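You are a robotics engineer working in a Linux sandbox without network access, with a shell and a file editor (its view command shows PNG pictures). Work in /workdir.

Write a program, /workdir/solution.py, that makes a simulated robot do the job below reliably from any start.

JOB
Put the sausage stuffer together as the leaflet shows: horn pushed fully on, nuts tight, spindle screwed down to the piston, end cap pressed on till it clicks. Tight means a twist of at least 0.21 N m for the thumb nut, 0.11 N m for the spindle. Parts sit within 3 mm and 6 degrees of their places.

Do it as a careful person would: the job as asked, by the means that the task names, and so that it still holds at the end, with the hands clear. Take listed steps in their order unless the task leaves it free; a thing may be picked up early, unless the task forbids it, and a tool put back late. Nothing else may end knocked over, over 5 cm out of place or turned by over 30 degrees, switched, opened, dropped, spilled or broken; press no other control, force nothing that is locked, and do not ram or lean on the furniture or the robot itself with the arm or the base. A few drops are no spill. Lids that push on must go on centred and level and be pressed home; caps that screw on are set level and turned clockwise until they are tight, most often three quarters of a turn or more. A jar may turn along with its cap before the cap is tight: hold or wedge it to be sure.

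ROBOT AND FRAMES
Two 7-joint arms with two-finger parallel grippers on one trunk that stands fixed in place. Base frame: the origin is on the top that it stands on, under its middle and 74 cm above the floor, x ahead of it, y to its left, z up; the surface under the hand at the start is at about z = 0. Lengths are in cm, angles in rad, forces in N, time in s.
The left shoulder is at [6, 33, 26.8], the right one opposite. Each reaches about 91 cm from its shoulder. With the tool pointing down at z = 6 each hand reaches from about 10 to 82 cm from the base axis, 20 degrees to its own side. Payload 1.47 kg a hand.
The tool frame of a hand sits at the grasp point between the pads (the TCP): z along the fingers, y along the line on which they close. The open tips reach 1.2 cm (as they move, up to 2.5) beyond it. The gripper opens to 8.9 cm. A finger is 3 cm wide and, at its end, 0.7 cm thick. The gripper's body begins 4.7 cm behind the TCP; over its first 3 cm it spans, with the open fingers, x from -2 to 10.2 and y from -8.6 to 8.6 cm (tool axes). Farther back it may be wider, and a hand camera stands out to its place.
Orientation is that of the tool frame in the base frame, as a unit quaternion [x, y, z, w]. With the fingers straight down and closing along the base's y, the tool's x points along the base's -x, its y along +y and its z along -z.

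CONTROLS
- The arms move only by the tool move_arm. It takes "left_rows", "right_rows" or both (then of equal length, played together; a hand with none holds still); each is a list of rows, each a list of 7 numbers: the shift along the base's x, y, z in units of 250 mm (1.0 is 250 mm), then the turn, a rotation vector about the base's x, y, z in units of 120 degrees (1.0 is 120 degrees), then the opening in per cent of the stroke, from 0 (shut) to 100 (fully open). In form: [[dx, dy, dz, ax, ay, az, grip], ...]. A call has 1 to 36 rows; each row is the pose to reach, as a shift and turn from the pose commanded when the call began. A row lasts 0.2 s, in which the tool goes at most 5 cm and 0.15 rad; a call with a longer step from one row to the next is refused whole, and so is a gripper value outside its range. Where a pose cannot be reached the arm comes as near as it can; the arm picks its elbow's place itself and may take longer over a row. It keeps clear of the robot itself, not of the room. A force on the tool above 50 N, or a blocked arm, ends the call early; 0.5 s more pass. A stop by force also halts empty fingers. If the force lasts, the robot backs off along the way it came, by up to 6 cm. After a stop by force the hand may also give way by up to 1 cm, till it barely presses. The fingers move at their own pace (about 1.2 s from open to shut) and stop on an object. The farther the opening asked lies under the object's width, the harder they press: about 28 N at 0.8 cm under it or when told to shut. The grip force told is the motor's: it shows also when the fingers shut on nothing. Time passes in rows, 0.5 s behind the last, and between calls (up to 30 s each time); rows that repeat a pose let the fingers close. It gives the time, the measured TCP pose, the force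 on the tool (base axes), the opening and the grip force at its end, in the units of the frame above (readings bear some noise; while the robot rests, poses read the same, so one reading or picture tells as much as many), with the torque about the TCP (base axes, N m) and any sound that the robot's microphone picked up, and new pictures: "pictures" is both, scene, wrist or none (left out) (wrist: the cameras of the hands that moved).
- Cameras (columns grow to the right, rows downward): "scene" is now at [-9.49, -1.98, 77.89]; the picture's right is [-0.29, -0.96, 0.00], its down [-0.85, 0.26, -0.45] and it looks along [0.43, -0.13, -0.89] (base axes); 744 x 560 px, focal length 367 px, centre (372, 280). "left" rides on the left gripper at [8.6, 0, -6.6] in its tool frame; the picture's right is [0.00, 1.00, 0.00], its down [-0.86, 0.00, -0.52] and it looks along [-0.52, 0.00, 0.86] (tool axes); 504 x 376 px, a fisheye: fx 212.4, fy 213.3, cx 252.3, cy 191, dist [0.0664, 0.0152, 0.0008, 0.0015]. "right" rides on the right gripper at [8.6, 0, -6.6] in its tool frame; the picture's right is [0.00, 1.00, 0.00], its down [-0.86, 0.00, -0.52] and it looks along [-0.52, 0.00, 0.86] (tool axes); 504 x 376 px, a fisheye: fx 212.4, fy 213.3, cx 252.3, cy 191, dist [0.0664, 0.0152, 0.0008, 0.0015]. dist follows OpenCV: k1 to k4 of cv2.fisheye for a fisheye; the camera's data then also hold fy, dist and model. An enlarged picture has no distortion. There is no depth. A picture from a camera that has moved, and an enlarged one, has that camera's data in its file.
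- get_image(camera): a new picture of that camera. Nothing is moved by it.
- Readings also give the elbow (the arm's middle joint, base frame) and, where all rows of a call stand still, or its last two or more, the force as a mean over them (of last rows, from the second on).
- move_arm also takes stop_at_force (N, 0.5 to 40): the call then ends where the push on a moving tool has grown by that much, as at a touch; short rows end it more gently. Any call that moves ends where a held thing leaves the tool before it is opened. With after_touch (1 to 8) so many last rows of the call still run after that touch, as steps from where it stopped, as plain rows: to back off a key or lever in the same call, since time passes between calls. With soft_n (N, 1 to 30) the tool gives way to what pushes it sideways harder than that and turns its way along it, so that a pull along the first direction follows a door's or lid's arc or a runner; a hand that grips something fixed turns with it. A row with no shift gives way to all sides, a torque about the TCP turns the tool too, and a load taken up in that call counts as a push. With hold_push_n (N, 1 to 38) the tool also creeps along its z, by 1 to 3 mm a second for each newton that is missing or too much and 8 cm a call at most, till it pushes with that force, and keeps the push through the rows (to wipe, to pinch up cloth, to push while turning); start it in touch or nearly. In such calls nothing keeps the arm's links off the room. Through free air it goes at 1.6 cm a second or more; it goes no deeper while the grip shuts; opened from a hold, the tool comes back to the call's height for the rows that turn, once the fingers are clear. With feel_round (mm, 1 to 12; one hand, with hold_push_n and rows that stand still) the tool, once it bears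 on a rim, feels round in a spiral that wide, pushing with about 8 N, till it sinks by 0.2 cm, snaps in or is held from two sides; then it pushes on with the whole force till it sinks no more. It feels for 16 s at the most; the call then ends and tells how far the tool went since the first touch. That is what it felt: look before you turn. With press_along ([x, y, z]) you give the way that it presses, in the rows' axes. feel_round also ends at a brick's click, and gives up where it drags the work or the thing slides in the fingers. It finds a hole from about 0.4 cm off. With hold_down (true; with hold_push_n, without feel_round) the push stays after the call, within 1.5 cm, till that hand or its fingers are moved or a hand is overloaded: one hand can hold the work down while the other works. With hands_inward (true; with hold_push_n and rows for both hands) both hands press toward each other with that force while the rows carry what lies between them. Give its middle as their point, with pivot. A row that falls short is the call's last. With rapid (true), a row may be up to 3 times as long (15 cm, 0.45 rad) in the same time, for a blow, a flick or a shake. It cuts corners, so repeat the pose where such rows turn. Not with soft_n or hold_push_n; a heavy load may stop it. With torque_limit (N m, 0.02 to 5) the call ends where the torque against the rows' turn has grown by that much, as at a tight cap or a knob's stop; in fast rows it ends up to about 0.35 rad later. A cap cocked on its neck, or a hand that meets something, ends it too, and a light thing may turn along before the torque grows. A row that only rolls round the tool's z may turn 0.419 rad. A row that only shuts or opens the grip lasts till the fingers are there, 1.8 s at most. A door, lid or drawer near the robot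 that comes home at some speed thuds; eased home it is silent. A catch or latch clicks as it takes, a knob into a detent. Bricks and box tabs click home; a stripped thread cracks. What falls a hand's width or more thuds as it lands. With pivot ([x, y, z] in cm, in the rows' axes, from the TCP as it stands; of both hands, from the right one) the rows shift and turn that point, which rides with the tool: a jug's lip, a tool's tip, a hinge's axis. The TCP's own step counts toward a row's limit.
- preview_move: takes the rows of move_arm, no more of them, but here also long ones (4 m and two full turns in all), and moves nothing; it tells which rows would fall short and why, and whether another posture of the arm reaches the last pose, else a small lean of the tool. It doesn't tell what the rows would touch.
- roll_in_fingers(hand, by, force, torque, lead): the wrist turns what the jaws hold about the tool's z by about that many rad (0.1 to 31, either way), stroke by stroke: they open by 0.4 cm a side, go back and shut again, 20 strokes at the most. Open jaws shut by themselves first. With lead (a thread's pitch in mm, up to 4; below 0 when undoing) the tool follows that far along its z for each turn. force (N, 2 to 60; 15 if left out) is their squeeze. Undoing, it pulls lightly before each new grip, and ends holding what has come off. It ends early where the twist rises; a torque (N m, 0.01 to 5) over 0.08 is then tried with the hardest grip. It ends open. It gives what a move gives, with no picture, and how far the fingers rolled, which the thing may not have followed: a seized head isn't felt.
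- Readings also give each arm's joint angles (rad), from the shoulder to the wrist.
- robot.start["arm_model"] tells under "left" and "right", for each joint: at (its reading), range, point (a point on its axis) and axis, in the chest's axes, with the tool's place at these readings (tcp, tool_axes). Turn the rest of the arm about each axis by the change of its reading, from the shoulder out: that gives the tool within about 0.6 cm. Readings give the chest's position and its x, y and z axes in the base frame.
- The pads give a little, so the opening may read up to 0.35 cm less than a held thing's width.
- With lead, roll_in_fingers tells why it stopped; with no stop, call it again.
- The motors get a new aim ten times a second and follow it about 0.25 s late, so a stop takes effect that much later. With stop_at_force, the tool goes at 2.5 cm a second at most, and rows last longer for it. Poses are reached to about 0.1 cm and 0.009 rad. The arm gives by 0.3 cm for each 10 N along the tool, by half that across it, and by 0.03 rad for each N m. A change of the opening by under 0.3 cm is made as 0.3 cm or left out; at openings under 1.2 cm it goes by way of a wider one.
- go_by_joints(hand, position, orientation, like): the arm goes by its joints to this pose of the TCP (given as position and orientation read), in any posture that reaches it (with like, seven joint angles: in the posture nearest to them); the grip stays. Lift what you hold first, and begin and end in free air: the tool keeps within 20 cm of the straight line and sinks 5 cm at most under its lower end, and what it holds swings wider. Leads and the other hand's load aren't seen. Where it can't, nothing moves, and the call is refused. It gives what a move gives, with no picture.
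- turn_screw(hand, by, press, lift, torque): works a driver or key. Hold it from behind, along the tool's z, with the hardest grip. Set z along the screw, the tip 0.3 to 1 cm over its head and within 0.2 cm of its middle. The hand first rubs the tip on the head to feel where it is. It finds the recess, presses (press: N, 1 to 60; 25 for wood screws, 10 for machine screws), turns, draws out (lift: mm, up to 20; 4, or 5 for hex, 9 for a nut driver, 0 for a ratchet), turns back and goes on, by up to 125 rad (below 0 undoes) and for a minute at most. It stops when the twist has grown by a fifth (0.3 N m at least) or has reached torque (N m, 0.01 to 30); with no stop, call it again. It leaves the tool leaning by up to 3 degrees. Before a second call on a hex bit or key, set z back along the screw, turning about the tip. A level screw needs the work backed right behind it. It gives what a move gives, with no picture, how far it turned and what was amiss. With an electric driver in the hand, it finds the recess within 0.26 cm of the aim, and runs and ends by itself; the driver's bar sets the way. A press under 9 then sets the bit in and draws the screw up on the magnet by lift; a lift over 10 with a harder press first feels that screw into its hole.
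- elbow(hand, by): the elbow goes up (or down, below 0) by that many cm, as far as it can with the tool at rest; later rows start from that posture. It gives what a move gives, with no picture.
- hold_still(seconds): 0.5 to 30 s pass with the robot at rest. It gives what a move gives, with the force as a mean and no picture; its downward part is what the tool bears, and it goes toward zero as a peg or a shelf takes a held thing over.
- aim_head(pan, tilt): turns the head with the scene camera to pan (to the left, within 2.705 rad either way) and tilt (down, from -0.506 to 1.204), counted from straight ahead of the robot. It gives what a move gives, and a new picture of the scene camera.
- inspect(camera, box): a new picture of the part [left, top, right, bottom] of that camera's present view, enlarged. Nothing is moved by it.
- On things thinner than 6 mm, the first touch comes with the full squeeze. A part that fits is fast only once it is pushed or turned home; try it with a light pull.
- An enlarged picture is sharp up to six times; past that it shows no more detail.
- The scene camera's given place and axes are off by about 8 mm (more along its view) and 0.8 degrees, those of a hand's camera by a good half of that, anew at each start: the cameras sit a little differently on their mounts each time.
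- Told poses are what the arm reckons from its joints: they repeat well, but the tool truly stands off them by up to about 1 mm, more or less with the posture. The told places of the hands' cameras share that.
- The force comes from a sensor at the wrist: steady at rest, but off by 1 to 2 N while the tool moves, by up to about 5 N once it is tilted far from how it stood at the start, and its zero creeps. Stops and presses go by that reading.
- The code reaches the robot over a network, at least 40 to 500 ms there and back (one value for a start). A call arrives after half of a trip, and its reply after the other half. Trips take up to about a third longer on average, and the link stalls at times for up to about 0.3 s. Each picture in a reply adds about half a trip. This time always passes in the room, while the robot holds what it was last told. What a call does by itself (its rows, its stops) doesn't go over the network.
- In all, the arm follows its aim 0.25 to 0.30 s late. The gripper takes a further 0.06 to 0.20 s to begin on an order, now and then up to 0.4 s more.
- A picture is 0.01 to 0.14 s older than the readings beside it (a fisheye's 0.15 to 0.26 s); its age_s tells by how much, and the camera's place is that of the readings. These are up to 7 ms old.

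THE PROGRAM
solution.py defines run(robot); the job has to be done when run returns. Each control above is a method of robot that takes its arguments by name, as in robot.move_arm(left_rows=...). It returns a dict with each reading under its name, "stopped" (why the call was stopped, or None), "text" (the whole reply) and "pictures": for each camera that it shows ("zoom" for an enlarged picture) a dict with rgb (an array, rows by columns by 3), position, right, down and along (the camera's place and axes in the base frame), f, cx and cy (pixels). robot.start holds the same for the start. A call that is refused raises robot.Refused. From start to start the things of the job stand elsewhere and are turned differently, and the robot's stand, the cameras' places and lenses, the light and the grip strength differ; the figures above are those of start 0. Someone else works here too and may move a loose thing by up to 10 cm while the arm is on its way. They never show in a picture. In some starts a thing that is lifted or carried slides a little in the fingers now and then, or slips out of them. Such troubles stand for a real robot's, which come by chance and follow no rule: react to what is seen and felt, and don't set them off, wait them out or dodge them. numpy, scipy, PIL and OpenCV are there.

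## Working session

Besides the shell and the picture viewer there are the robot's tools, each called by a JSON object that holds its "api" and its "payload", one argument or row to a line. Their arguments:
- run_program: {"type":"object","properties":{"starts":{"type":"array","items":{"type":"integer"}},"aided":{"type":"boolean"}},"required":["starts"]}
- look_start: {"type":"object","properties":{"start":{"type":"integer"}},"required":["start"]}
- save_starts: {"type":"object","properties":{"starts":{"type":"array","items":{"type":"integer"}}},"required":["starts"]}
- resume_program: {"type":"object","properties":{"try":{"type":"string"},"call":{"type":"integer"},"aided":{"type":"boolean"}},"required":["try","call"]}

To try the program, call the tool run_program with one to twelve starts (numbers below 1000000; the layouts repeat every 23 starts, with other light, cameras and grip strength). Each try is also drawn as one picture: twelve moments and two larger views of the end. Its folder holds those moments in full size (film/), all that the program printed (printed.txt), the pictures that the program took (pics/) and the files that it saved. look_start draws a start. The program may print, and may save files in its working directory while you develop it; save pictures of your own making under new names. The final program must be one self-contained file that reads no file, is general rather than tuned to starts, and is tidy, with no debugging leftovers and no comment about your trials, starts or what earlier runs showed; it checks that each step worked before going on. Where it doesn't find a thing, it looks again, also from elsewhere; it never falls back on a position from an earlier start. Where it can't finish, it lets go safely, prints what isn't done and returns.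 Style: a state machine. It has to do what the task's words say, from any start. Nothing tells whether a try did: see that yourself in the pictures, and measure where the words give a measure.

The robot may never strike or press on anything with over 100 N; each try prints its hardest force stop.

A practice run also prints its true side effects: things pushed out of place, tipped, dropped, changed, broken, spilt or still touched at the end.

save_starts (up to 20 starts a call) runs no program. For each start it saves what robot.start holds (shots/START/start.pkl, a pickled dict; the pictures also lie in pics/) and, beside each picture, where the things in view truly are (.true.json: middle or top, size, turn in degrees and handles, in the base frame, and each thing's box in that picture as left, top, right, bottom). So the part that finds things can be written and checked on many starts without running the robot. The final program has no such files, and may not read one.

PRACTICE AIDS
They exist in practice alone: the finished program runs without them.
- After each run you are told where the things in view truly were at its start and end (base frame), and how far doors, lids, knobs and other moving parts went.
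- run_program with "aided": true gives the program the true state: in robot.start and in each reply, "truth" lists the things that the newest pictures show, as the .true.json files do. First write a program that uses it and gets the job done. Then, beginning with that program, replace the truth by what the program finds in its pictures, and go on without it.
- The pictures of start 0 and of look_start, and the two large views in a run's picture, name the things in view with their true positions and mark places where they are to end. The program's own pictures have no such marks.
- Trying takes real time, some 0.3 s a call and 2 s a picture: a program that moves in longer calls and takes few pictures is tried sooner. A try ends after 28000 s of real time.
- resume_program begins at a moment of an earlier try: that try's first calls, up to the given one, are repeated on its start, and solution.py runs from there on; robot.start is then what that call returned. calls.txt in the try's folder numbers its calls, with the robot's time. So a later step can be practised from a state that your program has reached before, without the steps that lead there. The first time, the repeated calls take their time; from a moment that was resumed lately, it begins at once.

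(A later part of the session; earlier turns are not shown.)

```bash
cd /workdir && cat src/a_geometry.py src/b_pictures.py
```

```text
from dataclasses import dataclass, field
from itertools import product

import cv2
import numpy as np
from scipy.spatial import ConvexHull
from scipy.spatial.transform import Rotation

PI = np.pi
UP = np.array([0.0, 0.0, 1.0])
HANDS = ("left", "right")


# ------------------------------------------------------------------ geometry

def vec(*values):
    return np.array(values, float)


def unit(v):
    return v / np.maximum(np.linalg.norm(v, axis=-1, keepdims=True), 1e-12)


def wrap(angle, period=2 * PI):
    return (angle + period / 2) % period - period / 2


def turn(rotvec):
    return Rotation.from_rotvec(rotvec).as_matrix()


def turn_of(matrix):
    return Rotation.from_matrix(matrix).as_rotvec()


def heading(angle):
    return vec(np.cos(angle), np.sin(angle), 0)


def level_grid(xs, ys, z=0.0):
    return np.stack(np.broadcast_arrays(xs[:, None], ys[None], z), -1).astype(float)


class Pose:
    """A place and an attitude; `a @ b` is pose or points b, given in a's frame."""

    def __init__(self, p=(0, 0, 0), R=None):
        self.p = np.array(p, float)
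        self.R = np.eye(3) if R is None else R

    @classmethod
    def flat(cls, x, y, z=0.0, yaw=0.0):
        return cls((x, y, z), turn(yaw * UP))

    def __matmul__(self, other):
        if isinstance(other, Pose):
            return Pose(self.p + self.R @ other.p, self.R @ other.R)
        return np.asarray(other, float) @ self.R.T + self.p

    def inverse(self):
        return Pose(-self.R.T @ self.p, self.R.T)

    def shifted(self, shift):
        return Pose(self.p + shift, self.R)

    def nudged(self, step):
        """Shifted by step[:3] and turned by step[3:], both in its own axes."""
        return self @ Pose(step[:3], turn(step[3:]))

    @property
    def yaw(self):
        return np.arctan2(self.R[1, 0] - self.R[0, 1], self.R[0, 0] + self.R[1, 1])

    @property
    def tilt(self):
        return np.arccos(np.clip(self.R[2, 2], -1, 1))


def tool_down(p, yaw, lean=0.0):
    """Fingers down, camera looking toward `yaw`; `lean` swings the fingers that way."""
    return Pose(p, turn(yaw * UP) @ turn(vec(0, -lean, 0)) @ np.diag([-1.0, 1.0, -1.0]))


def tool_lean(tool):
    return PI - tool.tilt


def tool_yaw(tool):
    return np.arctan2(-tool.R[0, 1], tool.R[1, 1])


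class Solids:
    """Upright boxes and cylinders, each in a pose, that tell their distance to points."""

    def __init__(self, items):
        self.items = list(items)
        self.centre = np.array([pose.p for pose, _, _ in self.items]).reshape(-1, 3)
        self.axes = np.array([pose.R for pose, _, _ in self.items]).reshape(-1, 3, 3)
        self.half = np.array([half for _, half, _ in self.items], float).reshape(-1, 3)
        self.radius = np.array([radius for _, _, radius in self.items], float)

    def distance(self, points):
        best = np.full(points.shape[:-1], 99.0)
        for centre, axes, half, radius in zip(self.centre, self.axes, self.half, self.radius):
            q = np.abs((points - centre) @ axes) - half
            x, y, z = q[..., 0], q[..., 1], q[..., 2]
            side = np.hypot(np.maximum(x, 0), np.maximum(y, 0)) + np.minimum(np.maximum(x, y), 0) - radius
            gap = np.hypot(np.maximum(side, 0), np.maximum(z, 0)) + np.minimum(np.maximum(side, z), 0)
            best = np.minimum(best, gap)
        return best


def box(x, y, z):
    """A solid spanning these (low, high) ranges."""
    spans = np.array([x, y, z], float)
    return Pose(spans.mean(1)), (spans[:, 1] - spans[:, 0]) / 2, 0.0


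def drum(radius, z0, z1, x=0.0, y=0.0):
    return Pose((x, y, (z0 + z1) / 2)), vec(0, 0, (z1 - z0) / 2), radius


def placed(pose, solids):
    return [(pose @ own, half, radius) for own, half, radius in solids]


# ------------------------------------------------------------------ pictures

FAINT = 5.0         # a step of colour, per pixel, that half counts as an edge


class Picture:
    """An undistorted picture and its camera; `mount` corrects the camera's told pose."""

    def __init__(self, data, mount=np.zeros(6)):
        self.rgb = np.asarray(data["rgb"], np.uint8)
        axes = np.array([data["right"], data["down"], data["along"]], float).T
        self.told = Pose(data["position"], turn(turn_of(axes)))
        self.camera = self.told.nudged(mount)
        self.f = data["f"]
        self.centre = vec(data["cx"], data["cy"]) - 0.5
        self.size = vec(self.rgb.shape[1], self.rgb.shape[0])
        self.smooth = cv2.GaussianBlur(self.rgb.astype(np.float32), (0, 0), 0.8)
        self.fields = {}

    def project(self, points, camera=None):
        camera = camera or self.camera
        local = (points - camera.p) @ camera.R
        return self.centre + self.f * local[..., :2] / np.maximum(local[..., 2:], 1e-3)

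    def inside(self, pixels, margin=2):
        return np.all((pixels >= margin) & (pixels < self.size - 1 - margin), -1)

    def on_level(self, pixels, z):
        rays = np.concatenate([(pixels - self.centre) / self.f, np.ones_like(pixels[..., :1])], -1) @ self.camera.R.T
        return self.camera.p + rays * ((z - self.camera.p[2]) / rays[..., 2:])

    def scale(self, point):
        """Pixels to the centimetre at a point."""
        return self.f / ((point - self.camera.p) @ self.camera.R[:, 2])

    def edge_field(self, blur):
        """For each pixel, the doubled direction of its colour step, with a length from 0 (none) to 1 (clear)."""
        if blur not in self.fields:
            steps = np.zeros(self.rgb.shape[:2] + (2,), np.float32)
            for channel in cv2.split(self.rgb):
                image = cv2.GaussianBlur(channel.astype(np.float32), (0, 0), blur)
                dx, dy = (cv2.Sobel(image, cv2.CV_32F, *order, scale=blur / 8) for order in ((1, 0), (0, 1)))
                steps[..., 0] += dx * dx - dy * dy
                steps[..., 1] += 2 * dx * dy
            steps /= np.hypot(steps[..., :1], steps[..., 1:]) + FAINT ** 2
            self.fields = {blur: steps}
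        return self.fields[blur]


def resized(data, factor):
    rgb = cv2.resize(np.asarray(data["rgb"], np.uint8), None, fx=factor, fy=factor,
                     interpolation=cv2.INTER_AREA if factor < 1 else cv2.INTER_LINEAR)
    return {**data, "rgb": rgb, **{key: factor * data[key] for key in ("f", "cx", "cy")}}


def sample(image, pixels):
    flat = np.asarray(pixels, np.float32).reshape(-1, 2)
    rows = -(-len(flat) // 1024)
    grid = np.resize(flat, (rows, 1024, 2))
    values = cv2.remap(image, grid, None, cv2.INTER_LINEAR, borderMode=cv2.BORDER_REPLICATE)
    return values.reshape((-1,) + image.shape[2:])[:len(flat)].reshape(pixels.shape[:-1] + image.shape[2:])


def lens_pixels(lens, local):
    """Pixels of points (in camera axes) in a camera's own, unenlarged view."""
    out = np.maximum(np.hypot(local[:, 0], local[:, 1]), 1e-9)
    angle = np.arctan2(out, local[:, 2])
    if lens.get("model") == "fisheye":
        radius = angle * (1 + sum(k * angle ** (2 * i + 2) for i, k in enumerate(lens["dist"])))
    else:
        radius = np.tan(np.minimum(angle, 1.5))
    return vec(lens["cx"], lens["cy"]) + vec(lens["f"], lens.get("fy", lens["f"])) * local[:, :2] * (radius / out)[:, None]


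# ------------------------------------------------------- outlines and fitting

def circle(radius, z, x=0.0, y=0.0, count=40):
    angle = (np.arange(count) + 0.5) * 2 * PI / count
    out = np.stack([np.cos(angle), np.sin(angle), 0 * angle], 1)
    return vec(x, y, z) + radius * out, np.cross(UP, out)


def line(a, b, count=12):
    a, b = np.array(a, float), np.array(b, float)
    share = (np.arange(count)[:, None] + 1) / (count + 1)
    return a + share * (b - a), np.tile(unit(b - a), (count, 1))


def polygon(corners, z, count=12):
    corners = [(*corner, z) for corner in corners]
    sides = [line(a, b, count) for a, b in zip(corners, corners[1:] + corners[:1])]
    return np.concatenate([p for p, _ in sides]), np.concatenate([t for _, t in sides])


def moved(pose, edge):
    return pose @ edge[0], edge[1] @ pose.R.T


class Flank:
    """The two sides of a cone frustum as they show from an eye; the cone stands on the z axis of `pose`."""

    def __init__(self, r0, z0, r1, z1, pose=Pose(), count=8):
        self.r0, self.z0, self.r1, self.z1, self.pose, self.count = r0, z0, r1, z1, pose, count

    def edge(self, eye):
        eye = self.pose.inverse() @ eye
        radius_at_eye = self.r0 + (self.r1 - self.r0) * (eye[2] - self.z0) / (self.z1 - self.z0)
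        spread = np.arccos(np.clip(radius_at_eye / max(np.hypot(*eye[:2]), 1e-6), -1, 1))
        outs = [heading(np.arctan2(eye[1], eye[0]) + side * spread) for side in (-1, 1)]
        sides = [line(out * self.r0 + self.z0 * UP, out * self.r1 + self.z1 * UP, self.count) for out in outs]
        return moved(self.pose, [np.concatenate(both) for both in zip(*sides)])


class Brow:
    """The far half of a level circle: the outline of a dome."""

    def __init__(self, radius, z):
        self.points, self.tangents = circle(radius, z)

    def edge(self, eye):
        far = np.argsort(self.points[:, :2] @ eye[:2])[:len(self.points) // 2]
        return self.points[far], self.tangents[far]


class Shape:
    """A rigid thing: the edges that show from above, the solids that fill it, the turn about its z after which it
    looks the same, the further edges that tell it from the side, and points of each of its colours."""

    lies = Pose()

    def __init__(self, edges, solids, period=0.0, sides=(), **marks):
        self.edges, self.solids, self.period, self.sides = edges, solids, period, list(sides)
        self.marks = {colour: np.array(points, float) for colour, points in marks.items()}

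    def outline(self, eye):
        edges = self.edges + self.sides * bool(unit(eye)[2] < 0.5)
        edges = [edge if isinstance(edge, tuple) else edge.edge(eye) for edge in edges]
        return np.concatenate([p for p, _ in edges]), np.concatenate([t for _, t in edges])

    def resting(self, R):
        """The pose with this attitude in which it just touches the table."""
        return Pose(UP * max(np.abs(own.R[2]) @ half + radius * np.sin(own.tilt) - own.p[2]
                             for own, half, radius in placed(Pose(R=R), self.solids)), R)

    def turned_over(self, pose):
        """The pose in which it takes the same place end over end."""
        return pose @ self.resting(turn(vec(0, PI, 0)))

    def bounds(self, margin=0.0):
        """Corners of the box round its edges."""
        points = self.outline(vec(30, 20, 50))[0]
        low, high = points.min(0) - margin, points.max(0) + margin
        return np.array([(x, y, z) for x in (low[0], high[0]) for y in (low[1], high[1]) for z in (low[2], high[2])])


class Group(Shape):
    """Shapes in their poses, as one rigid thing; only edges within `radius` of its origin count."""

    def __init__(self, members, radius=np.inf):
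        super().__init__([], [solid for shape, pose in members for solid in placed(pose, shape.solids)], 2 * PI)
        self.members, self.radius = members, radius
        for shape, pose in members:
            for colour, points in shape.marks.items():
                self.marks[colour] = np.r_[self.marks.get(colour, np.zeros((0, 3))), pose @ points]

    def outline(self, eye):
        edges = [moved(pose, shape.outline(pose.inverse() @ eye)) for shape, pose in self.members]
        points, tangents = (np.concatenate(both) for both in zip(*edges))
        near = np.linalg.norm(points, axis=1) < self.radius
        return points[near], tangents[near]


class Fallen(Group):
    """A shape tipped over by `tilt` toward `side`, with the middle of its marks over the origin. The marks are
    given inside of it, and lifted to its top. `holds` are points of it, with its width across its axis there; those
    with a third entry have that width along the axis."""

    def __init__(self, shape, tilt, holds, side=0.0, **marks):
        lies = shape.resting(turn(tilt * heading(side + PI / 2)))
        self.lies = lies.shifted(-np.mean(lies @ np.concatenate(list(marks.values())), 0) * vec(1, 1, 0))
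        self.holds, self.side = holds, side
        super().__init__([(shape, self.lies)])
        columns = {colour: (self.lies @ points)[:, None] + np.arange(6, 0, -0.05)[:, None] * UP
                   for colour, points in marks.items()}
        self.marks = {colour: np.array([column[np.argmax(Solids(self.solids).distance(column) < 0.05)] for column in some])
                      for colour, some in columns.items()}


RAY_STEPS = np.r_[0.12, 0.25, 0.45, np.arange(0.7, 6, 0.35), np.arange(6, 24, 0.6)]


def hidden(points, eye, solids):
    """Which points lie behind a solid, as seen from the eye."""
    to_eye = eye - points
    steps = np.minimum(RAY_STEPS, np.linalg.norm(to_eye, axis=1)[:, None] - 1.0)
    return Solids(solids).distance(points[:, None] + steps[..., None] * unit(to_eye)[:, None]).min(1) < -0.03


def covered(picture, points, solids, margin):
    """Like `hidden`, for many points: those within `margin` of a solid's image that lie lower than its top."""
    pixels, behind = picture.project(points), np.zeros(len(points), bool)
    for pose, half, radius in solids:
        corners = np.array(list(product(*zip(-half, half))))
        hull = pose @ (corners[:, None] + circle(radius, 0, count=12)[0]).reshape(-1, 3)
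        if ((hull - picture.camera.p) @ picture.camera.R[:, 2]).min() > 0.5:
            sides = ConvexHull(picture.project(hull)).equations
            inside = (pixels @ sides[:, :2].T + sides[:, 2]).max(1) < margin * picture.scale(pose.p)
            behind |= inside & (points[:, 2] < hull[:, 2].max())
    return behind


def visible_outline(picture, shape, pose, screens=(), camera=None):
    """Points and tangents (in the shape's frame) of the edges that a picture should show."""
    camera = camera or picture.camera
    points, tangents = shape.outline(pose.inverse() @ camera.p)
    world = pose @ points
    shown = picture.inside(picture.project(world, camera), 4)
    shown &= ~hidden(world, camera.p, placed(pose, shape.solids) + list(screens))
    return points[shown], tangents[shown]


def across(picture, pose, points, tangents, camera=None):
    """Pixels of edge points and the unit directions across the edges there."""
    pixels = picture.project(pose @ points, camera)
    along = unit(picture.project(pose @ (points + 0.01 * tangents), camera) - pixels)
    return pixels, along[:, ::-1] * vec(-1, 1)


def find_edges(picture, pixels, normals, reach):
    """Offsets along the normals to the clearest step of colour within reach, and how clear it is (0 to 1)."""
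    offsets = np.arange(-reach - 1.5, reach + 1.6, 0.5)
    along = normals[:, ::-1] * vec(1, -1)
    grid = (pixels[:, None, None] + offsets[:, None, None] * normals[:, None, None]
            + np.linspace(-3, 3, 5)[:, None] * along[:, None, None])
    profile = sample(picture.smooth, grid).mean(2)
    slope = np.linalg.norm(profile[:, 4:] - profile[:, :-4], axis=-1) / 2
    offsets = offsets[3:-3]
    before, here, after = slope[:, :-2], slope[:, 1:-1], slope[:, 2:]
    peaks = np.where((here >= before) & (here > after), np.sqrt(here) * np.exp(-0.5 * (offsets / reach) ** 2), 0)
    rows, best = np.arange(len(pixels)), peaks.argmax(1)
    before, here, after = before[rows, best], here[rows, best], after[rows, best]
    shift = 0.25 * (before - after) / np.minimum(before - 2 * here + after, -1e-6)
    clarity = here ** 2 / (here ** 2 + FAINT ** 2) * (peaks[rows, best] > 0)
    return offsets[best] + np.clip(shift, -0.5, 0.5), clarity


def adjust(shape, pictures, unpack, spread, reaches, screens):
    """Robust least squares of an outline on the pictures' edges. `unpack` turns the unknowns, which are
    expected within `spread` of zero, into the shape's pose and the cameras. Gives them and the support."""
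    spread = np.array(spread, float)
    free = np.flatnonzero(spread)
    x, support = np.zeros(len(spread)), 0.0
    for reach in reaches:
        pose, cameras = unpack(x)
        marks, clarity = [], []
        for picture, camera in zip(pictures, cameras):
            points, tangents = visible_outline(picture, shape, pose, screens, camera)
            if len(points) < 6:
                return x, 0.0
            pixels, normals = across(picture, pose, points, tangents, camera)
            offsets, clear = find_edges(picture, pixels, normals, reach)
            marks.append((points, pixels + offsets[:, None] * normals, normals))
            clarity.append(clear)
        clarity = np.concatenate(clarity)

        def misses(values):
            at, eyes = unpack(values)
            return np.concatenate([np.sum((picture.project(at @ points, eye) - edges) * normals, 1)
                                   for picture, eye, (points, edges, normals) in zip(pictures, eyes, marks)])

        miss = misses(x)
        J = np.stack([(misses(x + 1e-4 * np.eye(len(x))[i]) - miss) / 1e-4 for i in free], 1)
        step = np.zeros(len(free))
        for width in (0.8, 0.6, 0.45, 0.35, 0.3, 0.3):
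            weight = clarity / (1 + ((miss + J @ step) / (width * reach)) ** 2) ** 2
            step = -np.linalg.solve(J.T @ (weight[:, None] * J) + np.diag(spread[free] ** -2),
                                    J.T @ (weight * miss) + x[free] / spread[free] ** 2)
        x[free] += step
        support = np.mean(clarity * (np.abs(miss + J @ step) < 1.2))
    return x, support


WIDE = 10, 7, 5, 4, 3, 2.5      # pixels within which edges are sought, round after round, from a rough guess


def fit(shape, pose, pictures, spread, screens=(), reaches=(7, 5, 3, 2.5)):
    """The pose near the given one that lays a shape on the pictures' edges, and the share of it that they bear out."""
    cameras = [picture.camera for picture in pictures]
    x, support = adjust(shape, pictures, lambda x: (pose.nudged(x), cameras), spread, reaches, screens)
    return pose.nudged(x), support


LEVEL = np.eye(3)[:2]


def search(picture, shape, poses, radius, screens=(), axes=LEVEL):
    """The best match of a shape within `radius` (along the given axes) of any of these poses, and its score."""
    scale = picture.scale(poses[0].p)
    step = max(2.5 / scale, radius / 28)
    steps = picture.edge_field(round(0.9 * step * scale) / 2)
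    ticks = np.arange(-int(radius / step), int(radius / step) + 1) * step
    shifts = np.array(list(product(ticks, repeat=len(axes)))) @ axes
    shifts = shifts[np.linalg.norm(shifts, axis=1) <= radius + 1e-6]
    likely = 1 - 0.2 * np.sum(shifts ** 2, 1) / radius ** 2
    best = poses[0], 0.0
    for pose in poses:
        points, tangents = visible_outline(picture, shape, pose, screens)
        if len(points) < 6:
            continue
        normals = across(picture, pose, points, tangents)[1]
        wanted = np.stack([normals[:, 0] ** 2 - normals[:, 1] ** 2, 2 * normals[:, 0] * normals[:, 1]], 1)
        pixels = picture.project((pose @ points) + shifts[:, None])
        scores = likely * np.mean(np.sum(sample(steps, pixels) * wanted, 2) * picture.inside(pixels), 1)
        if scores.max() > best[1]:
            best = pose.shifted(shifts[scores.argmax()]), scores.max()
    return best


# ------------------------------------------------------------------- colours

WOOD = vec(0.28, -0.37)
COLOURS = {"wood": (0, 0), "light": (-0.27, 0.34), "red": (0.97, 0.27), "brass": (0.05, -0.95), "meat": (0.16, 0.22)}


def tint(rgb):
    """Colour without brightness: the logarithms of red and of blue against green."""
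    logs = np.log(rgb + 4)
    return np.stack([logs[..., 0] - logs[..., 1], logs[..., 2] - logs[..., 1]], -1)


def colour_maps(picture, table):
    """For each colour, where the picture shows it. The wood at these points of the table sets the white balance."""
    pixels = picture.project(table)
    wood = sample(picture.smooth, pixels)
    wood = wood[picture.inside(pixels) & (np.linalg.norm(tint(wood) - WOOD, axis=1) < 0.3)]
    wood = wood if len(wood) else 90 * np.exp([[WOOD[0], 0, WOOD[1]]])
    centres = (np.median(tint(wood), 0) + list(COLOURS.values())).astype(np.float32)
    nearest = np.concatenate([np.argmin(np.sum((tint(strip)[:, :, None] - centres) ** 2, 3), 2).astype(np.uint8)
                              for strip in np.array_split(picture.smooth, 20)])
    maps = {colour: nearest == index for index, colour in enumerate(COLOURS)}
    dark = picture.smooth[..., 1] < 0.74 * np.median(wood[:, 1])
    maps["black"], maps["light"] = maps["light"] & dark, maps["light"] & ~dark
    maps["meat"] |= maps["light"]       # glare pales it
    blur = 0.15 * picture.scale(table.mean(0))
    return {colour: cv2.GaussianBlur(shown * np.uint8(255), (0, 0), blur) for colour, shown in maps.items()}


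def coloured(picture, maps, colour, points):
    """How much of a colour shows at each of these points, from 0 to 1."""
    pixels = picture.project(points)
    return sample(maps[colour], pixels) * picture.inside(pixels) / 255


def open_marks(shape, pose):
    """The marks of a shape that show from above, in their places."""
    marks = {colour: pose @ points for colour, points in shape.marks.items()}
    marks = {colour: points[~hidden(points, pose.p + 200 * UP, placed(pose, shape.solids))]
             for colour, points in marks.items()}
    return {colour: points for colour, points in marks.items() if len(points) > 2}


def colour_match(picture, maps, shape, pose, screens):
    """The share of a shape's marks that have their colour, for the colour that does worst."""
    shares = []
    for colour, points in open_marks(shape, pose).items():
        shown = picture.inside(picture.project(points))
        shown &= ~hidden(points, picture.camera.p, placed(pose, shape.solids) + screens)
        shares.append(np.sum(shown * coloured(picture, maps, colour, points)) / max(shown.sum(), 0.6 * len(points)))
    return min(shares)


def proposals(picture, maps, shape, yaws, spots):
    """How well the colours on and round a shape fit, for each of these turns on each of these spots."""
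    def share(colour, points, where):
        return coloured(picture, maps, colour, points + where[:, None]).mean(1) if len(where) else np.zeros(0)

    rim = shape.bounds(1.5)[[0, 2, 4, 6]] * vec(1, 1, 0)
    rim = np.r_[rim, (rim + rim[[1, 3, 0, 2]]) / 2]
    scores = np.zeros((len(yaws), len(spots)))
    for row, yaw in zip(scores, yaws):
        marks = open_marks(shape, Pose.flat(0, 0, 0, yaw))
        alive, score = np.arange(len(spots)), np.ones(len(spots))
        for colour, points in marks.items():
            for some, least in ((points[::3], 0.1), (points, 0.4)):
                match = share(colour, some, spots[alive])
                alive, score, match = alive[match > least], score[match > least], match[match > least]
            score = np.minimum(score, match)
        around = 0 if "wood" in marks else share(next(iter(marks)), Pose.flat(0, 0, 0, yaw) @ rim, spots[alive])
        row[alive] = score * (1 - 0.8 * around)
    return scores


def sightings(picture, maps, shape, spots, screens):
    """Poses in which a shape may lie on these spots: proposed by its colours, then laid on the picture's edges.
    Each comes with the share of its outline that is borne out."""
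    size, period = np.abs(shape.bounds()[:, :2]).max(), shape.period
    yaws = np.arange(0, max(period, 0.1), PI / 12)
    scores = proposals(picture, maps, shape, yaws, spots)
    turns = np.linspace(-0.2, 0.2, 3 + 2 * int(size / 2)) if period else (0,)
    large = size > 9        # enough to show how far the camera is off its told height and tilt
    rocking = 0.012 * large + 0.05 * (shape.lies.tilt > 0)
    spread = 0.5 + large, 0.5 + large, 1.2 * large, rocking, rocking, 0.1 * bool(period)
    found, least = [], max(0.3, 0.55 * scores.max(initial=0))
    while scores.max(initial=0) > least and len(found) < 10:
        row, index = np.unravel_index(scores.argmax(), scores.shape)
        poses = [Pose.flat(*spots[index], yaws[row] + more) for more in turns]
        pose = search(picture, shape, poses, 0.7 + 0.15 * size, screens)[0]
        pose, support = fit(shape, pose, [picture], spread, screens, WIDE if large else WIDE[3:])
        found.append((Pose.flat(*pose.p[:2], spots[index, 2], pose.yaw), support))
        scores[np.ix_(np.abs(wrap(yaws - yaws[row], period or 1)) < 0.4,
                      np.linalg.norm(spots - spots[index], axis=1) < 1.2 + 0.25 * size)] = 0
    return found
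```

```bash
cd /workdir && cat src/c_parts.py src/d_kinematics.py
```

```text
# --------------------------------------------------------------------- parts
# Each part's frame lies on its axis at its underside; the horn's lies in its middle, with y toward its socket.

def rectangle(half_x, half_y):
    return [(-half_x, -half_y), (half_x, -half_y), (half_x, half_y), (-half_x, half_y)]


def hexagon(radius):
    return [tuple(radius * heading(k * PI / 3)[:2]) for k in range(6)]


def dots(radius, z, count=8):
    return circle(radius, z, count=count)[0]


def lying(z):
    """A frame at this height whose z runs along -y."""
    return Pose((0, 0, z), turn(vec(PI / 2, 0, 0)))


PLATE_TOP, SHOULDER, STUD_TOP = 1.8, 13.0, 15.8
POST_X, AXIS_Y, DISH_Y = 5.8, 4.5, -6.3
SPOUT_Z, SPOUT_END = 4.2, 6.42
HORN_DROOP = 0.092      # as it lies on the table
POSTS = [Pose((x, AXIS_Y, 0)) for x in (-POST_X, POST_X)]

BASE = Shape(
    [polygon(rectangle(7.97, 9.465), PLATE_TOP, 20), circle(3.205, PLATE_TOP, 0, AXIS_Y),
     circle(2.51, PLATE_TOP, 0, DISH_Y)]
    + [edge for post in POSTS for edge in (moved(post, circle(0.8, SHOULDER, count=24)),
                                           moved(post, circle(0.29, STUD_TOP, count=12)),
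                                           Flank(0.4, SHOULDER + 0.3, 0.4, 15.2, post, 6))],
    [box((-8, 8), (-9.5, 9.5), (0, PLATE_TOP)), box((1, 1.7), (0.5, 1.1), (0, 6)), box((-1.7, -1), (0.5, 1.1), (0, 6))]
    + [solid for post in POSTS for solid in placed(post, [drum(0.8, 0, SHOULDER), drum(0.4, 0, 15.4),
                                                          drum(0.29, 0, STUD_TOP)])],
    2 * PI, red=list(product((-7.2, -4, 4, 7.2), (-8.7, -3, 1.5, 8.7), [PLATE_TOP])))
DISH = Shape([circle(2.6, 2.2), circle(2.3, 2.2), circle(2.2, 0)], [drum(2.2, 0, 2.2), drum(2.6, 2.0, 2.2)],
             light=dots(2.1, 2.2, 12))
BARREL = Shape([circle(3.0, 10, count=28), circle(2.82, 10, count=20), circle(2.7, 9.85, count=20),
                Flank(3.0, 1, 3.0, 9, count=5), Flank(0.8, 3.3, 0.8, 6.1, lying(SPOUT_Z), 32)]
               + [moved(lying(SPOUT_Z), circle(radius, out, count=20))
                  for radius, out in ((0.54, SPOUT_END), (0.65, SPOUT_END), (0.8, 6.2))],
               [drum(3.0, 0, 9.8)] + placed(lying(SPOUT_Z), [drum(0.8, 0, 6.2), drum(0.62, 0, SPOUT_END)]),
               2 * PI, [circle(3.0, 0), Flank(3.0, 0, 3.0, 10, count=20)],
               meat=dots(1.1, 9.85), light=line((0, -3.8, 5), (0, -6.4, 5), 5)[0])
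HORN = Shape([Flank(1.3, -4.1, 1.3, -1.6, lying(0)), Flank(1.3, -1.6, 0.775, 0.1, lying(0), 6),
              Flank(0.775, 0.1, 0.775, 4.1, lying(0), 12), moved(lying(0), circle(1.3, -4.1, count=24)),
              moved(lying(0), circle(0.775, 4.1, count=20))],
             placed(lying(0), [drum(1.29, -4.1, -1.6), drum(1.0, -1.6, -0.7), drum(0.765, -4.1, 4.1)]),
             2 * PI, light=[(x, y, 1.15) for x in (-0.65, 0.65) for y in (2, 3.6)] + [(0, y, 0.8) for y in (-0.5, -2, -3.6)])
PISTON = Shape([circle(2.64, 1.2), circle(0.8, 4.2, count=16), circle(0.9, 4.1, count=24), Flank(0.9, 1.6, 0.9, 4.0)],
               [drum(2.64, 0, 1.2), drum(0.9, 0, 4.1), drum(0.8, 0, 4.2)], sides=[circle(2.64, 0)],
               light=dots(2.1, 1.2, 12))
CROSSBAR = Shape([line((-7.5, y, 1.2), (7.5, y, 1.2), 24) for y in (-1.59, 1.59)]
                 + [line((x, -1.59, 1.2), (x, 1.59, 1.2), 10) for x in (-7.5, 7.5)]
                 + [circle(0.62, 1.1, count=16)] + [circle(0.43, 1.1, x, count=16) for x in (-POST_X, POST_X)],
                 [box((-7.5, 7.5), (-1.6, 1.6), (0, 1.1))], PI, red=list(product((-7, -3, 3, 7), (-1.1, 1.1), [1.2])))
NUT = Shape([circle(1.48, 1.4, count=61), circle(0.427, 1.4, count=24)], [drum(1.48, 0.5, 1.4), drum(0.8, 0, 0.5)],
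            sides=[circle(1.48, 0.5, count=61), Flank(1.48, 0.5, 1.48, 1.4, count=5), circle(0.8, 0, count=30),
                   Flank(0.8, 0, 0.8, 0.5, count=3), circle(0.48, 0, count=24)], brass=dots(1.05, 1.4))
SPINDLE = Shape([circle(1.38, 8.8, count=61), Flank(0.4, 10.7, 0.4, 11.4, count=5), circle(0.3, 11.6, count=16),
                 Flank(0.6, 8.9, 0.6, 9.5, count=4), Flank(0.58, 0.2, 0.58, 7.4, count=14), circle(0.58, 0.12)],
                [drum(1.38, 7.6, 8.8), drum(0.58, 0.1, 9.6), drum(0.48, 0.1, 10.6), drum(0.39, 0.1, 11.5)],
                sides=[circle(1.38, 7.6), Flank(0.58, 0.2, 0.58, 7.4, count=25)], light=dots(1.0, 8.8))
HEX = Shape([line((*corner, 9.6), (*corner, 10.5), 10) for corner in hexagon(0.57)] + [polygon(hexagon(0.57), 9.6, 5)],
            [drum(0.47, 9.0, 10.6), drum(0.39, 9.0, 11.5)])
RING = Shape([circle(1.3, 0.8), circle(0.643, 0.8, count=24)], [drum(1.3, 0, 0.8)],
             sides=[circle(1.3, 0), Flank(1.3, 0, 1.3, 0.8, count=5)], brass=dots(0.97, 0.8))
KNOB = Pose((6.4, 0, 0))
CRANK = Shape([circle(1.3, 1.0), polygon(hexagon(0.61), 1.0, 4), Flank(0.93, 0.8, 1.14, 3.8, KNOB),
               moved(KNOB, circle(0.8, 4.4, count=16)), moved(KNOB, circle(1.15, 4.0, count=24))]
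              + [line((1.3, y, 0.65), (5.3, y, 0.65)) for y in (-0.69, 0.69)],
              [drum(1.3, 0, 1.0), box((0, 7.3), (-0.69, 0.69), (0.1, 0.65))]
              + placed(KNOB, [drum(0.93, 0.7, 4.1), drum(1.08, 3, 4.0)]),
              2 * PI, [circle(1.3, 0), Flank(1.3, 0, 1.3, 1.0, count=4), Flank(0.93, 0.8, 1.14, 3.8, KNOB, 15)]
              + [line((1.3, y, z), (7.3, y, z), 20) for y in (-0.69, 0.69) for z in (0.1, 0.7)],
              black=KNOB @ dots(0.6, 4.2), light=np.r_[dots(0.95, 1.0, 6), line((1, 0, 0.65), (5.5, 0, 0.65), 3)[0]])
CAP_TOP = 1.8
CAP = Shape([Flank(1.1, 0.1, 1.1, 1.3, count=5), Brow(1.1, 1.4), circle(1.1, 0.0)],
            [drum(1.1, 0, 1.5), drum(0.4, 0, 1.7)], black=dots(0.7, 1.5))

ON_REST = {"horn": Pose((-3.0, 0.1, 2.67)), "spindle": Pose((3.5, 0, 0.8))}
REST = Shape([polygon(rectangle(6, 5), 0.8, 12), moved(Pose((3.5, 0, 0)), polygon(rectangle(1.8, 1.8), 3.2, 6))],
             [box((-6, 6), (-5, 5), (0, 0.8)), box((1.7, 5.3), (-1.8, 1.8), (0, 3.2))]
             + [box(x, y, (0, 2.5)) for x, y in (((-5.15, -4.4), (2.45, 3.25)), ((-1.6, -0.85), (2.45, 3.25)),
                                                 ((-5.15, -3.85), (-3.45, -2.65)), ((-2.15, -0.85), (-3.45, -2.65)))],
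             wood=list(product((-5.7, -0.3, 0.7, 5.7), (-4.5, -1, 4.5), [0.8])))
LEAFLET_FACE = Pose((0, -1.98, 13.25), turn(vec(PI / 3, 0, 0)))
LEAFLET = Shape([moved(LEAFLET_FACE, polygon(rectangle(21, 15.3), 0, 30))],
                placed(LEAFLET_FACE, [box((-21, 21), (-15.3, 15.3), (-7, 0))]) + [box((-21, 21), (3, 9.7), (0, 15))],
                2 * PI, light=LEAFLET_FACE @ np.r_[line((-23, -14.3, 0), (23, -14.3, 0), 6)[0],
                                                   list(product((-20, 20), (-14, -11, -8), [0]))],
                wood=np.r_[line((-23, -11.3, 0), (23, -11.3, 0), 6)[0], list(product((-22.5, 22.5), (-9.5, -8, -6), [0]))])
TABLE_HALF = 39.0, 60.0
TABLE = Shape([polygon(rectangle(*TABLE_HALF), 0, 60)], [])

SHAPES = {"base": BASE, "dish": DISH, "barrel": BARREL, "horn": HORN, "piston": PISTON, "crossbar": CROSSBAR,
          "first nut": NUT, "second nut": NUT, "spindle": SPINDLE, "ring": RING, "crank": CRANK, "cap": CAP,
          "rest": REST, "leaflet": LEAFLET}


def ridge(spread, *heights):
    """Marks for a round part that lies on its side."""
    return list(product([0], (-spread, 0, spread), heights))


NUT_FALLS = [Fallen(NUT, PI / 2, [(0.95 * UP, 3.0), (0.7 * UP, 1.4, "along")], brass=ridge(0.8, 0.7, 1.2)),
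             Fallen(NUT, PI, [(0.95 * UP, 3.0)], brass=dots(1.1, 0.9))]
FALLS = {
    "dish": [Fallen(DISH, 1.4, [(1.1 * UP, 4.4), (1.1 * UP, 2.2, "along")], light=ridge(1.2, 0.4, 1.6)),
             Fallen(DISH, PI, [(1.1 * UP, 4.4)], light=dots(1.7, 0))],
    "barrel": [Fallen(BARREL, PI / 2, [(7 * UP, 6.0), (8.5 * UP, 6.0)], side,    # it rolls till its spout touches down
                      light=np.r_[line((0, 0, 0), (0, 0, 10), 6)[0], line((0, -3, 4.2), (0, -7, 4.2), 3)[0]])
               for side in (-0.37, PI + 0.37)],
    "horn": [Fallen(HORN, HORN_DROOP, [], -PI / 2,
                    light=list(product((-0.6, 0.6), (2, 3.6), [0])) + [(0, y, 0) for y in (-0.5, -2, -3.6)])],
    "piston": [Fallen(PISTON, tilt, [(3 * UP, 1.8), (0.6 * UP, 5.28)],
                      light=ridge(1.5, 0.6) + [(0, 0, 2.8), (0, 0, 3.6)]) for tilt in (PI / 2, 2.11)],
    "crossbar": [Fallen(CROSSBAR, PI / 2, [(vec(x, 0, 0.6), 1.2, "along") for x in (0, -3.5, 3.5)], PI / 2,
                        red=[(x, 0, 0.6) for x in (-7, -4, -1.5, 1.5, 4, 7)])],
    "first nut": NUT_FALLS, "second nut": NUT_FALLS,
    "spindle": [Fallen(SPINDLE, 1.465, [(8.2 * UP, 2.8), (5 * UP, 1.2)],
                       light=ridge(0.7, 8.2) + [(0, 0, z) for z in (4.5, 6, 9.8)])],
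    "ring": [Fallen(RING, PI / 2, [(0.4 * UP, 2.6), (0.4 * UP, 0.8, "along")], brass=ridge(0.7, 0.25, 0.55))],
    "crank": [Fallen(CRANK, 1.47, [(KNOB @ (2.6 * UP), 2.2), (vec(3.2, 0, 0.4), 0.6, "along")], side,
                     black=KNOB @ list(product((-0.4, 0.4), [0], (2, 3.4))),
                     light=[(x, 0, 0.4) for x in (-0.6, 0, 0.6, 2.5)]) for side in (-PI / 2, PI / 2)],
    "cap": [Fallen(CAP, PI / 2, [(0.8 * UP, 2.2), (0.9 * UP, 1.8, "along")], black=ridge(0.5, 0.4, 1.2)),
            Fallen(CAP, PI, [(0.8 * UP, 2.2)], black=dots(0.7, 0.5))],
}


# --------------------------------------------------------------------- steps

STROKE = 8.88


def finger_reach(opening):
    """How far the finger tips stand beyond the TCP; they swing on 5.5 cm links."""
    return np.sqrt(5.5 ** 2 - (opening / 2 - 0.89) ** 2) - 3.0


def spins(count):
    return [Pose.flat(0, 0, 0, 2 * PI * k / count) for k in range(count)]


LEANS = (0, -0.2, 0.2, -0.35, 0.35, -0.5, 0.5, -0.65, 0.65, -0.8, 0.8)
ALL_ROUND = np.arange(24) * PI / 12


@dataclass(eq=False)
class Grip:
    """A place where a part can be held: the point between the finger tips, and the part's width there."""
    tips: tuple
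    width: float
    yaws: tuple = (0, PI / 12)    # directions of the hand, besides the turns that leave the part the same
    corner: float = 0.8           # a leaning hand takes the part this far toward the pads' lower corner
    slack: float = 1.4            # how much wider the fingers open to let it go
    shut: float = 0.0
    leans: tuple = LEANS
    penalty: float = 0.0

    @property
    def gape(self):
        """The opening with which the hand goes over the part."""
        return min(self.width + 1.4, STROKE)

    @property
    def loose(self):
        return min(self.width + self.slack, STROKE)

    def grasps(self, leans):
        """Tool poses in the part's frame."""
        return [tool_down(self.tips + (1.5 - self.corner) * abs(np.sin(lean)) * UP, yaw, lean)
                @ Pose((-self.corner * np.sign(lean), 0, -finger_reach(self.width)))
                for lean, yaw in product(leans, self.yaws)]


@dataclass(eq=False)
class Rescue(Grip):
    """A grip on a part that lies in the pose `lies`. The pads are centred on the point, as far as the table lets
    them."""
    lies: Pose = Pose()

    def grasps(self, leans):
        point, tools = self.lies @ self.tips, []
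        for lean, yaw in product(leans, self.yaws):
            slope = abs(np.sin(lean))
            aside = np.clip(1.5 - (point[2] - 0.6) / max(slope, 0.01), 0, 0.9)
            bottom = point[2] - 0.5 * np.cos(lean) - (1.5 - aside) * slope
            tool = tool_down(point + max(0.15 - bottom, 0) * UP, yaw, lean)
            tools.append(self.lies.inverse() @ tool @ Pose((-aside * np.sign(lean), 0, 0.5 - finger_reach(self.width))))
        return tools


def rescues(fallen):
    return [Rescue(point, width, fallen.side + PI / 2 * len(along) + vec(0, PI), lies=fallen.lies,
                   leans=LEANS[:3] if along else LEANS + (-0.95, 0.95), penalty=4 * len(along))
            for point, width, *along in fallen.holds]


RESCUES = {name: [grip for fallen in falls for grip in rescues(fallen)] for name, falls in FALLS.items()}


@dataclass(eq=False)
class Step:
    """How one part goes on. Distances "short" of the seat are counted along `back`, in the part's frame."""
    name: str
    partners: tuple           # what it goes on; the seat is given in the frame of the first
    seat: tuple
    entry: float              # this far short it first meets its partner
    standoff: float           # from this far short the hand looks at both
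    grip: Grip                # how it is held to be put on
    spare: tuple = ()         # other grips by which it can be picked up
    alike: list = field(default_factory=lambda: spins(12))    # turns that leave it the same
    leans: tuple = (0,)       # leans of the hand with which it can be put on
    back: tuple = (0, 0, 1)
    aside: float = 0.0        # how far along y it is held aside for the look at its partner
    play: float = 0.0         # how far it can shift sideways in its seat
    wobble: float = 0.005     # how far it can roll between the pads
    push: float = 10.0        # the force with which it goes on
    click: float = 0.0        # the force on its top that then makes it click
    pitch: float = 0.0        # of its thread, which takes it down the last `travel` cm
    travel: float = 0.0
    torque: float = 0.0
    lies: tuple = (0, 0, 0)   # the turn with which it lies on the table
    relay: float = 9.0        # the cost of laying it down to take it anew
    hangs: Pose = Pose()      # how it hangs in its seat until the next part clamps it
    braced: bool = False      # whether it is a push fit, for which the other hand has to hold the barrel

    @property
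    def shape(self):
        return SHAPES[self.name]


NUT_STEP = dict(partners=("base", "crossbar"), entry=1.6, standoff=5.6, grip=Grip((0, 0, 0.3), 3.0),
                pitch=0.125, travel=0.8, torque=0.33)
STEPS = [
    Step("dish", ("base",), (0, DISH_Y, 1.0), entry=0.9, standoff=12, grip=Grip((0, 0, 1.1), 5.2, shut=4.6),
         play=0.3, wobble=0.12, push=5),
    Step("barrel", ("base",), (0, AXIS_Y, 1.0), entry=5.2, standoff=12, grip=Grip((0, 0, 8.0), 6.0, ALL_ROUND[:13]),
         spare=(Grip((0, 0, 8.0), 6.0, ALL_ROUND[13:]),),
         alike=spins(1), play=0.25, push=8),
    Step("horn", ("barrel",), (0, -8.2, SPOUT_Z), entry=2.3, standoff=5.4,
         grip=Grip((0, 1.7, -0.9), 2.6, (PI / 2,), corner=0, slack=0.8),
         spare=(Grip((0, 0, -0.5), 8.2, (0, PI), corner=0),)
         + tuple(Grip((0, 0.55, -0.9), 2.56, (side * PI / 2,), corner=0, leans=side * vec(0, -0.2, -0.35, -0.5), penalty=8)
                 for side in (-1, 1))
         + tuple(Grip((0, y, -0.5), width, (-PI / 2, PI / 2), corner=0, leans=LEANS[:5], penalty=16)
                 for y, width in ((3.4, 2.6), (-1.2, 1.55), (-3.2, 1.55))),
         alike=[Pose(R=turn(vec(0, roll, 0))) for roll in (0, -0.35, 0.35, -0.6, 0.6)], leans=LEANS[:5],
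         back=(0, -1, 0), play=0.25, push=36, braced=True, lies=(HORN_DROOP, 0, 0)),
    Step("piston", ("barrel",), (0, 0, 6.8), entry=3.2, standoff=8.5, grip=Grip((0, 0, 2.9), 1.8, slack=0.8)),
    Step("crossbar", ("base",), (0, AXIS_Y, SHOULDER), entry=2.8, standoff=6.8, grip=Grip((0, 0, 0.2), 3.2, (0,)),
         spare=tuple(Grip((x, 0, 0.2), 3.2, (0,), penalty=0.7 * abs(x)) for x in (-3, 3, -5.5, 5.5)),
         alike=spins(2), aside=6.0, push=12),
    Step("first nut", seat=(POST_X, AXIS_Y, 14.2), **NUT_STEP),
    Step("second nut", seat=(-POST_X, AXIS_Y, 14.2), **NUT_STEP),
    Step("spindle", ("crossbar",), (0, 0, -0.8), entry=2.0, standoff=5.0, grip=Grip((0, 0, 6.7), 2.8, (0, PI / 6), corner=0),
         alike=spins(6), leans=LEANS, pitch=0.175, travel=1.0, torque=0.22, lies=(0, 1.465, 0), relay=40),
    Step("ring", ("spindle",), (0, 0, 8.8), entry=2.8, standoff=6.8, grip=Grip((0, 0, 0.2), 2.6)),
    Step("crank", ("spindle", "ring"), (0, 0, 9.6), entry=2.0, standoff=6.0, grip=Grip((0, 0, 0.2), 2.32, (0, PI)),
         spare=(Grip(KNOB @ (1.8 * UP), 2.25, ALL_ROUND[::2], penalty=4.5),),
         alike=spins(1), aside=3.5, hangs=Pose((0, 0, 0.19), turn(vec(0, 0.15, 0)))),
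    Step("cap", ("spindle", "crank"), (0, 0, 10.6), entry=1.0, standoff=5.0, grip=Grip((0, 0, 0.3), 2.2), click=38),
]

# Closed fingers on the rear half of the barrel's rim, in the barrel's frame.
BRACES = [tool_down(2.6 * heading(side) + 10.1 * UP, side + skew + PI * (lean > 0), lean) @ Pose((0, 0, -finger_reach(0)))
          for side in np.radians(np.arange(15, 166, 25)) for skew in (0, -0.6, 0.6) for lean in (0.25, 0.5, 0.75, -0.3, -0.6)]


# ---------------------------------------------------------------- kinematics

def gripper_balls(opening):
    """Spheres (x, y, z, radius) in the tool frame that fill out the gripper."""
    tip, half = finger_reach(opening), opening / 2
    balls = []
    for side in (-1, 1):
        for x in (-1.15, 0, 1.15):
            balls.append((x, side * (half + 0.35), tip - 0.38, 0.38))
        for x in (-0.9, 0.9):
            balls += [(x, side * (half + 0.65), tip - up, 0.68) for up in (1.5, 2.5, 3.5)]
        balls += [(0, side * (half + 1.4), tip - 4.4, 1.3), (0, side * (half + 2.8), tip - 5.5, 1.0),
                  (0, side * (half + 4.0), tip - 6.5, 1.0), (0, side * (half + 3.4), tip - 7.8, 1.0),
                  (0, side * 3.2, -6.8, 2.2), (0, side * 2.3, -9.5, 3.1), (-4.3, side * 0.9, -9.0, 1.4)]
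        balls += [(8.6, side * 1.0, z, 1.7) for z in (-6.4, -8.2)]
    balls += [(0, 0, -6.8, 2.2), (-4.0, 0, -11.0, 2.0), (5.5, 0, -10.8, 1.4), (0, 0, -13.0, 4.4)]
    return np.array(balls, float)


def lowest(tool, balls):
    return np.min((tool @ balls[:, :3])[:, 2] - balls[:, 3])


def gripper_screens(opening):
    """The fingers and the palm in the tool frame, as they hide things from the hand's camera."""
    tip, half = finger_reach(opening), opening / 2
    return [box((-2.2, 2.2), (-4.2, 4.2), (-12, -4.4))] + [
        box((-1.6, 1.6), sorted((side * half, side * (half + thick))), (tip - 9, tip - back))
        for side in (-1, 1) for thick, back in ((0.9, -0.1), (1.5, 0.8), (4.5, 3.8))]


class Chain:
    """One arm's joints and a coarse model of its links. Postures come in rows of seven angles."""

    def __init__(self, model, chest, side):
        self.side = side
        self.zero = np.array(model["at"])
        self.low, self.high = np.array(model["range"]).T
        self.points = np.array(model["point"]) + chest
        self.axes = unit(np.array(model["axis"]))
        self.tcp = np.array(model["tcp"]) + chest
        self.tool = turn(turn_of(np.array(model["tool_axes"]).T))
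        self.foot = self.points[0] * vec(1, 1, 0)

    def forward(self, q):
        """Joint points, joint axes, TCP and tool axes."""
        R = np.tile(np.eye(3), (len(q), 1, 1))
        t = np.zeros((len(q), 3))
        points, axes = [], []
        for i, (point, axis) in enumerate(zip(self.points, self.axes)):
            points.append(R @ point + t)
            axes.append(R @ axis)
            R = R @ turn((q[:, i] - self.zero[i])[:, None] * axis)
            t = points[-1] - R @ point
        return np.stack(points, 1), np.stack(axes, 1), R @ self.tcp + t, R @ self.tool

    def pose(self, q):
        _, _, p, R = self.forward(q[None])
        return Pose(p[0], R[0])

    def solve(self, q, p, R, rounds=14):
        """Postures near q, with the same elbow swivel (joint 3), at these tool poses; and which of them exist."""
        q = np.array(q, float)
        free = [0, 1, 3, 4, 5, 6]
        for _ in range(rounds):
            points, axes, at, has = self.forward(q)
            error = np.concatenate([(p - at) / 30, turn_of(R @ has.transpose(0, 2, 1))], 1)
            J = np.concatenate([np.cross(axes, at[:, None] - points) / 30, axes], 2)[:, free]
            step = np.linalg.solve(J @ J.transpose(0, 2, 1) + 1e-4 * np.eye(6), J @ error[..., None])[..., 0]
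            q[:, free] += step / np.maximum(1, np.abs(step).max(1, keepdims=True) / 0.5)
        return q, np.abs(error).max(1) < 2e-3

    def postures(self, p, R, swivel):
        """Elbow-up postures at tool poses, each with its elbow swivel; and which of them exist."""
        wrist = p - 25 * R[:, :, 2] - self.foot
        azimuth = self.side * np.arctan2(wrist[:, 1], wrist[:, 0])
        seeds = np.tile(vec(0, -0.2, 0, 2.2, 0, 1.0, 0), (len(p), 1))
        seeds[:, 0], seeds[:, 2] = azimuth - 0.8 * swivel, swivel
        seeds[:, 6] = azimuth - self.side * np.arctan2(-R[:, 0, 1], R[:, 1, 1]) + PI
        q, found = self.solve(seeds, p, R)
        q[:, 6] = wrap(q[:, 6])
        return q, found

    def slack(self, q):
        """How far each posture is from its nearest joint stop."""
        return np.minimum(q - self.low, self.high - q).min(-1)

    def balls(self, q, in_tool):
        """Spheres of the trunk end, of the elbow and forearm, and of the hand: centres and radii of each group."""
        points, axes, p, R = self.forward(q)
        shoulder, upper, elbow, wrist, flange = (points[:, i] for i in (1, 2, 3, 4, 6))
        up, back = unit(upper - shoulder), -R[:, :, 2]
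        fore = axes[:, 4] * np.sign(np.sum(axes[:, 4] * (wrist - elbow), 1))[:, None]
        hinge, bend, twist = (self.side * axes[:, i] for i in (1, 3, 5))
        corner = wrist - 34.2 * fore
        near = [(shoulder - drop * UP, 5.0) for drop in (25, 20.5, 16, 11, 6)]
        near += [(shoulder + out * hinge + rise * up, 4.9)
                 for out, rise in ((-1.5, 0), (4, 0), (9, 0), (9, 5.5), (9, 11), (4, 11.5), (-1, 12))]
        middle = [(shoulder + 18 * up, 4.8), (upper - 4 * up, 4.8), (wrist - 6 * fore - 5 * twist, 3.6)]
        middle += [(joint + out * bend, 4.4) for joint in (elbow, corner) for out in (1.5, -3.5, -8.3)]
        middle += [(wrist - behind * fore, 4.3) for behind in (28, 22, 17, 12)]
        hand = [(wrist - 5 * twist, 4.0), (wrist, 4.2), (flange + 10 * back, 4.4), (flange + 4 * back, 4.2)]
        groups = [(np.stack([c for c, _ in group], 1), np.array([r for _, r in group]))
                  for group in (near, middle, hand)]
        carried = p[:, None] + in_tool[:, :3] @ R.transpose(0, 2, 1)
        groups[2] = np.concatenate([groups[2][0], carried], 1), np.r_[groups[2][1], in_tool[:, 3]]
        return groups


def gap_between(a, b):
    """Least gap between two groups of spheres, for each posture."""
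    squares = (a[0] ** 2).sum(2)[:, :, None] + (b[0] ** 2).sum(2)[:, None] - 2 * a[0] @ b[0].transpose(0, 2, 1)
    return (np.sqrt(np.maximum(squares, 0)) - a[1][:, None] - b[1]).min((1, 2))


def joined(groups):
    return np.concatenate([c for c, _ in groups], 1), np.concatenate([r for _, r in groups])


def screened(eye, points, spheres):
    """For each posture, which points lie behind its spheres as seen from the eye."""
    centres, radii = spheres[0] - eye, spheres[1]
    rays, lengths = unit(points - eye), np.linalg.norm(points - eye, axis=1)
    behind = np.zeros((len(centres), len(points)), bool)
    for centre, radius in zip(centres.transpose(1, 0, 2), radii):
        along = centre @ rays.T
        behind |= ((centre ** 2).sum(1)[:, None] - along ** 2 < radius ** 2) & (along > 0) & (along < lengths)
    return behind
```

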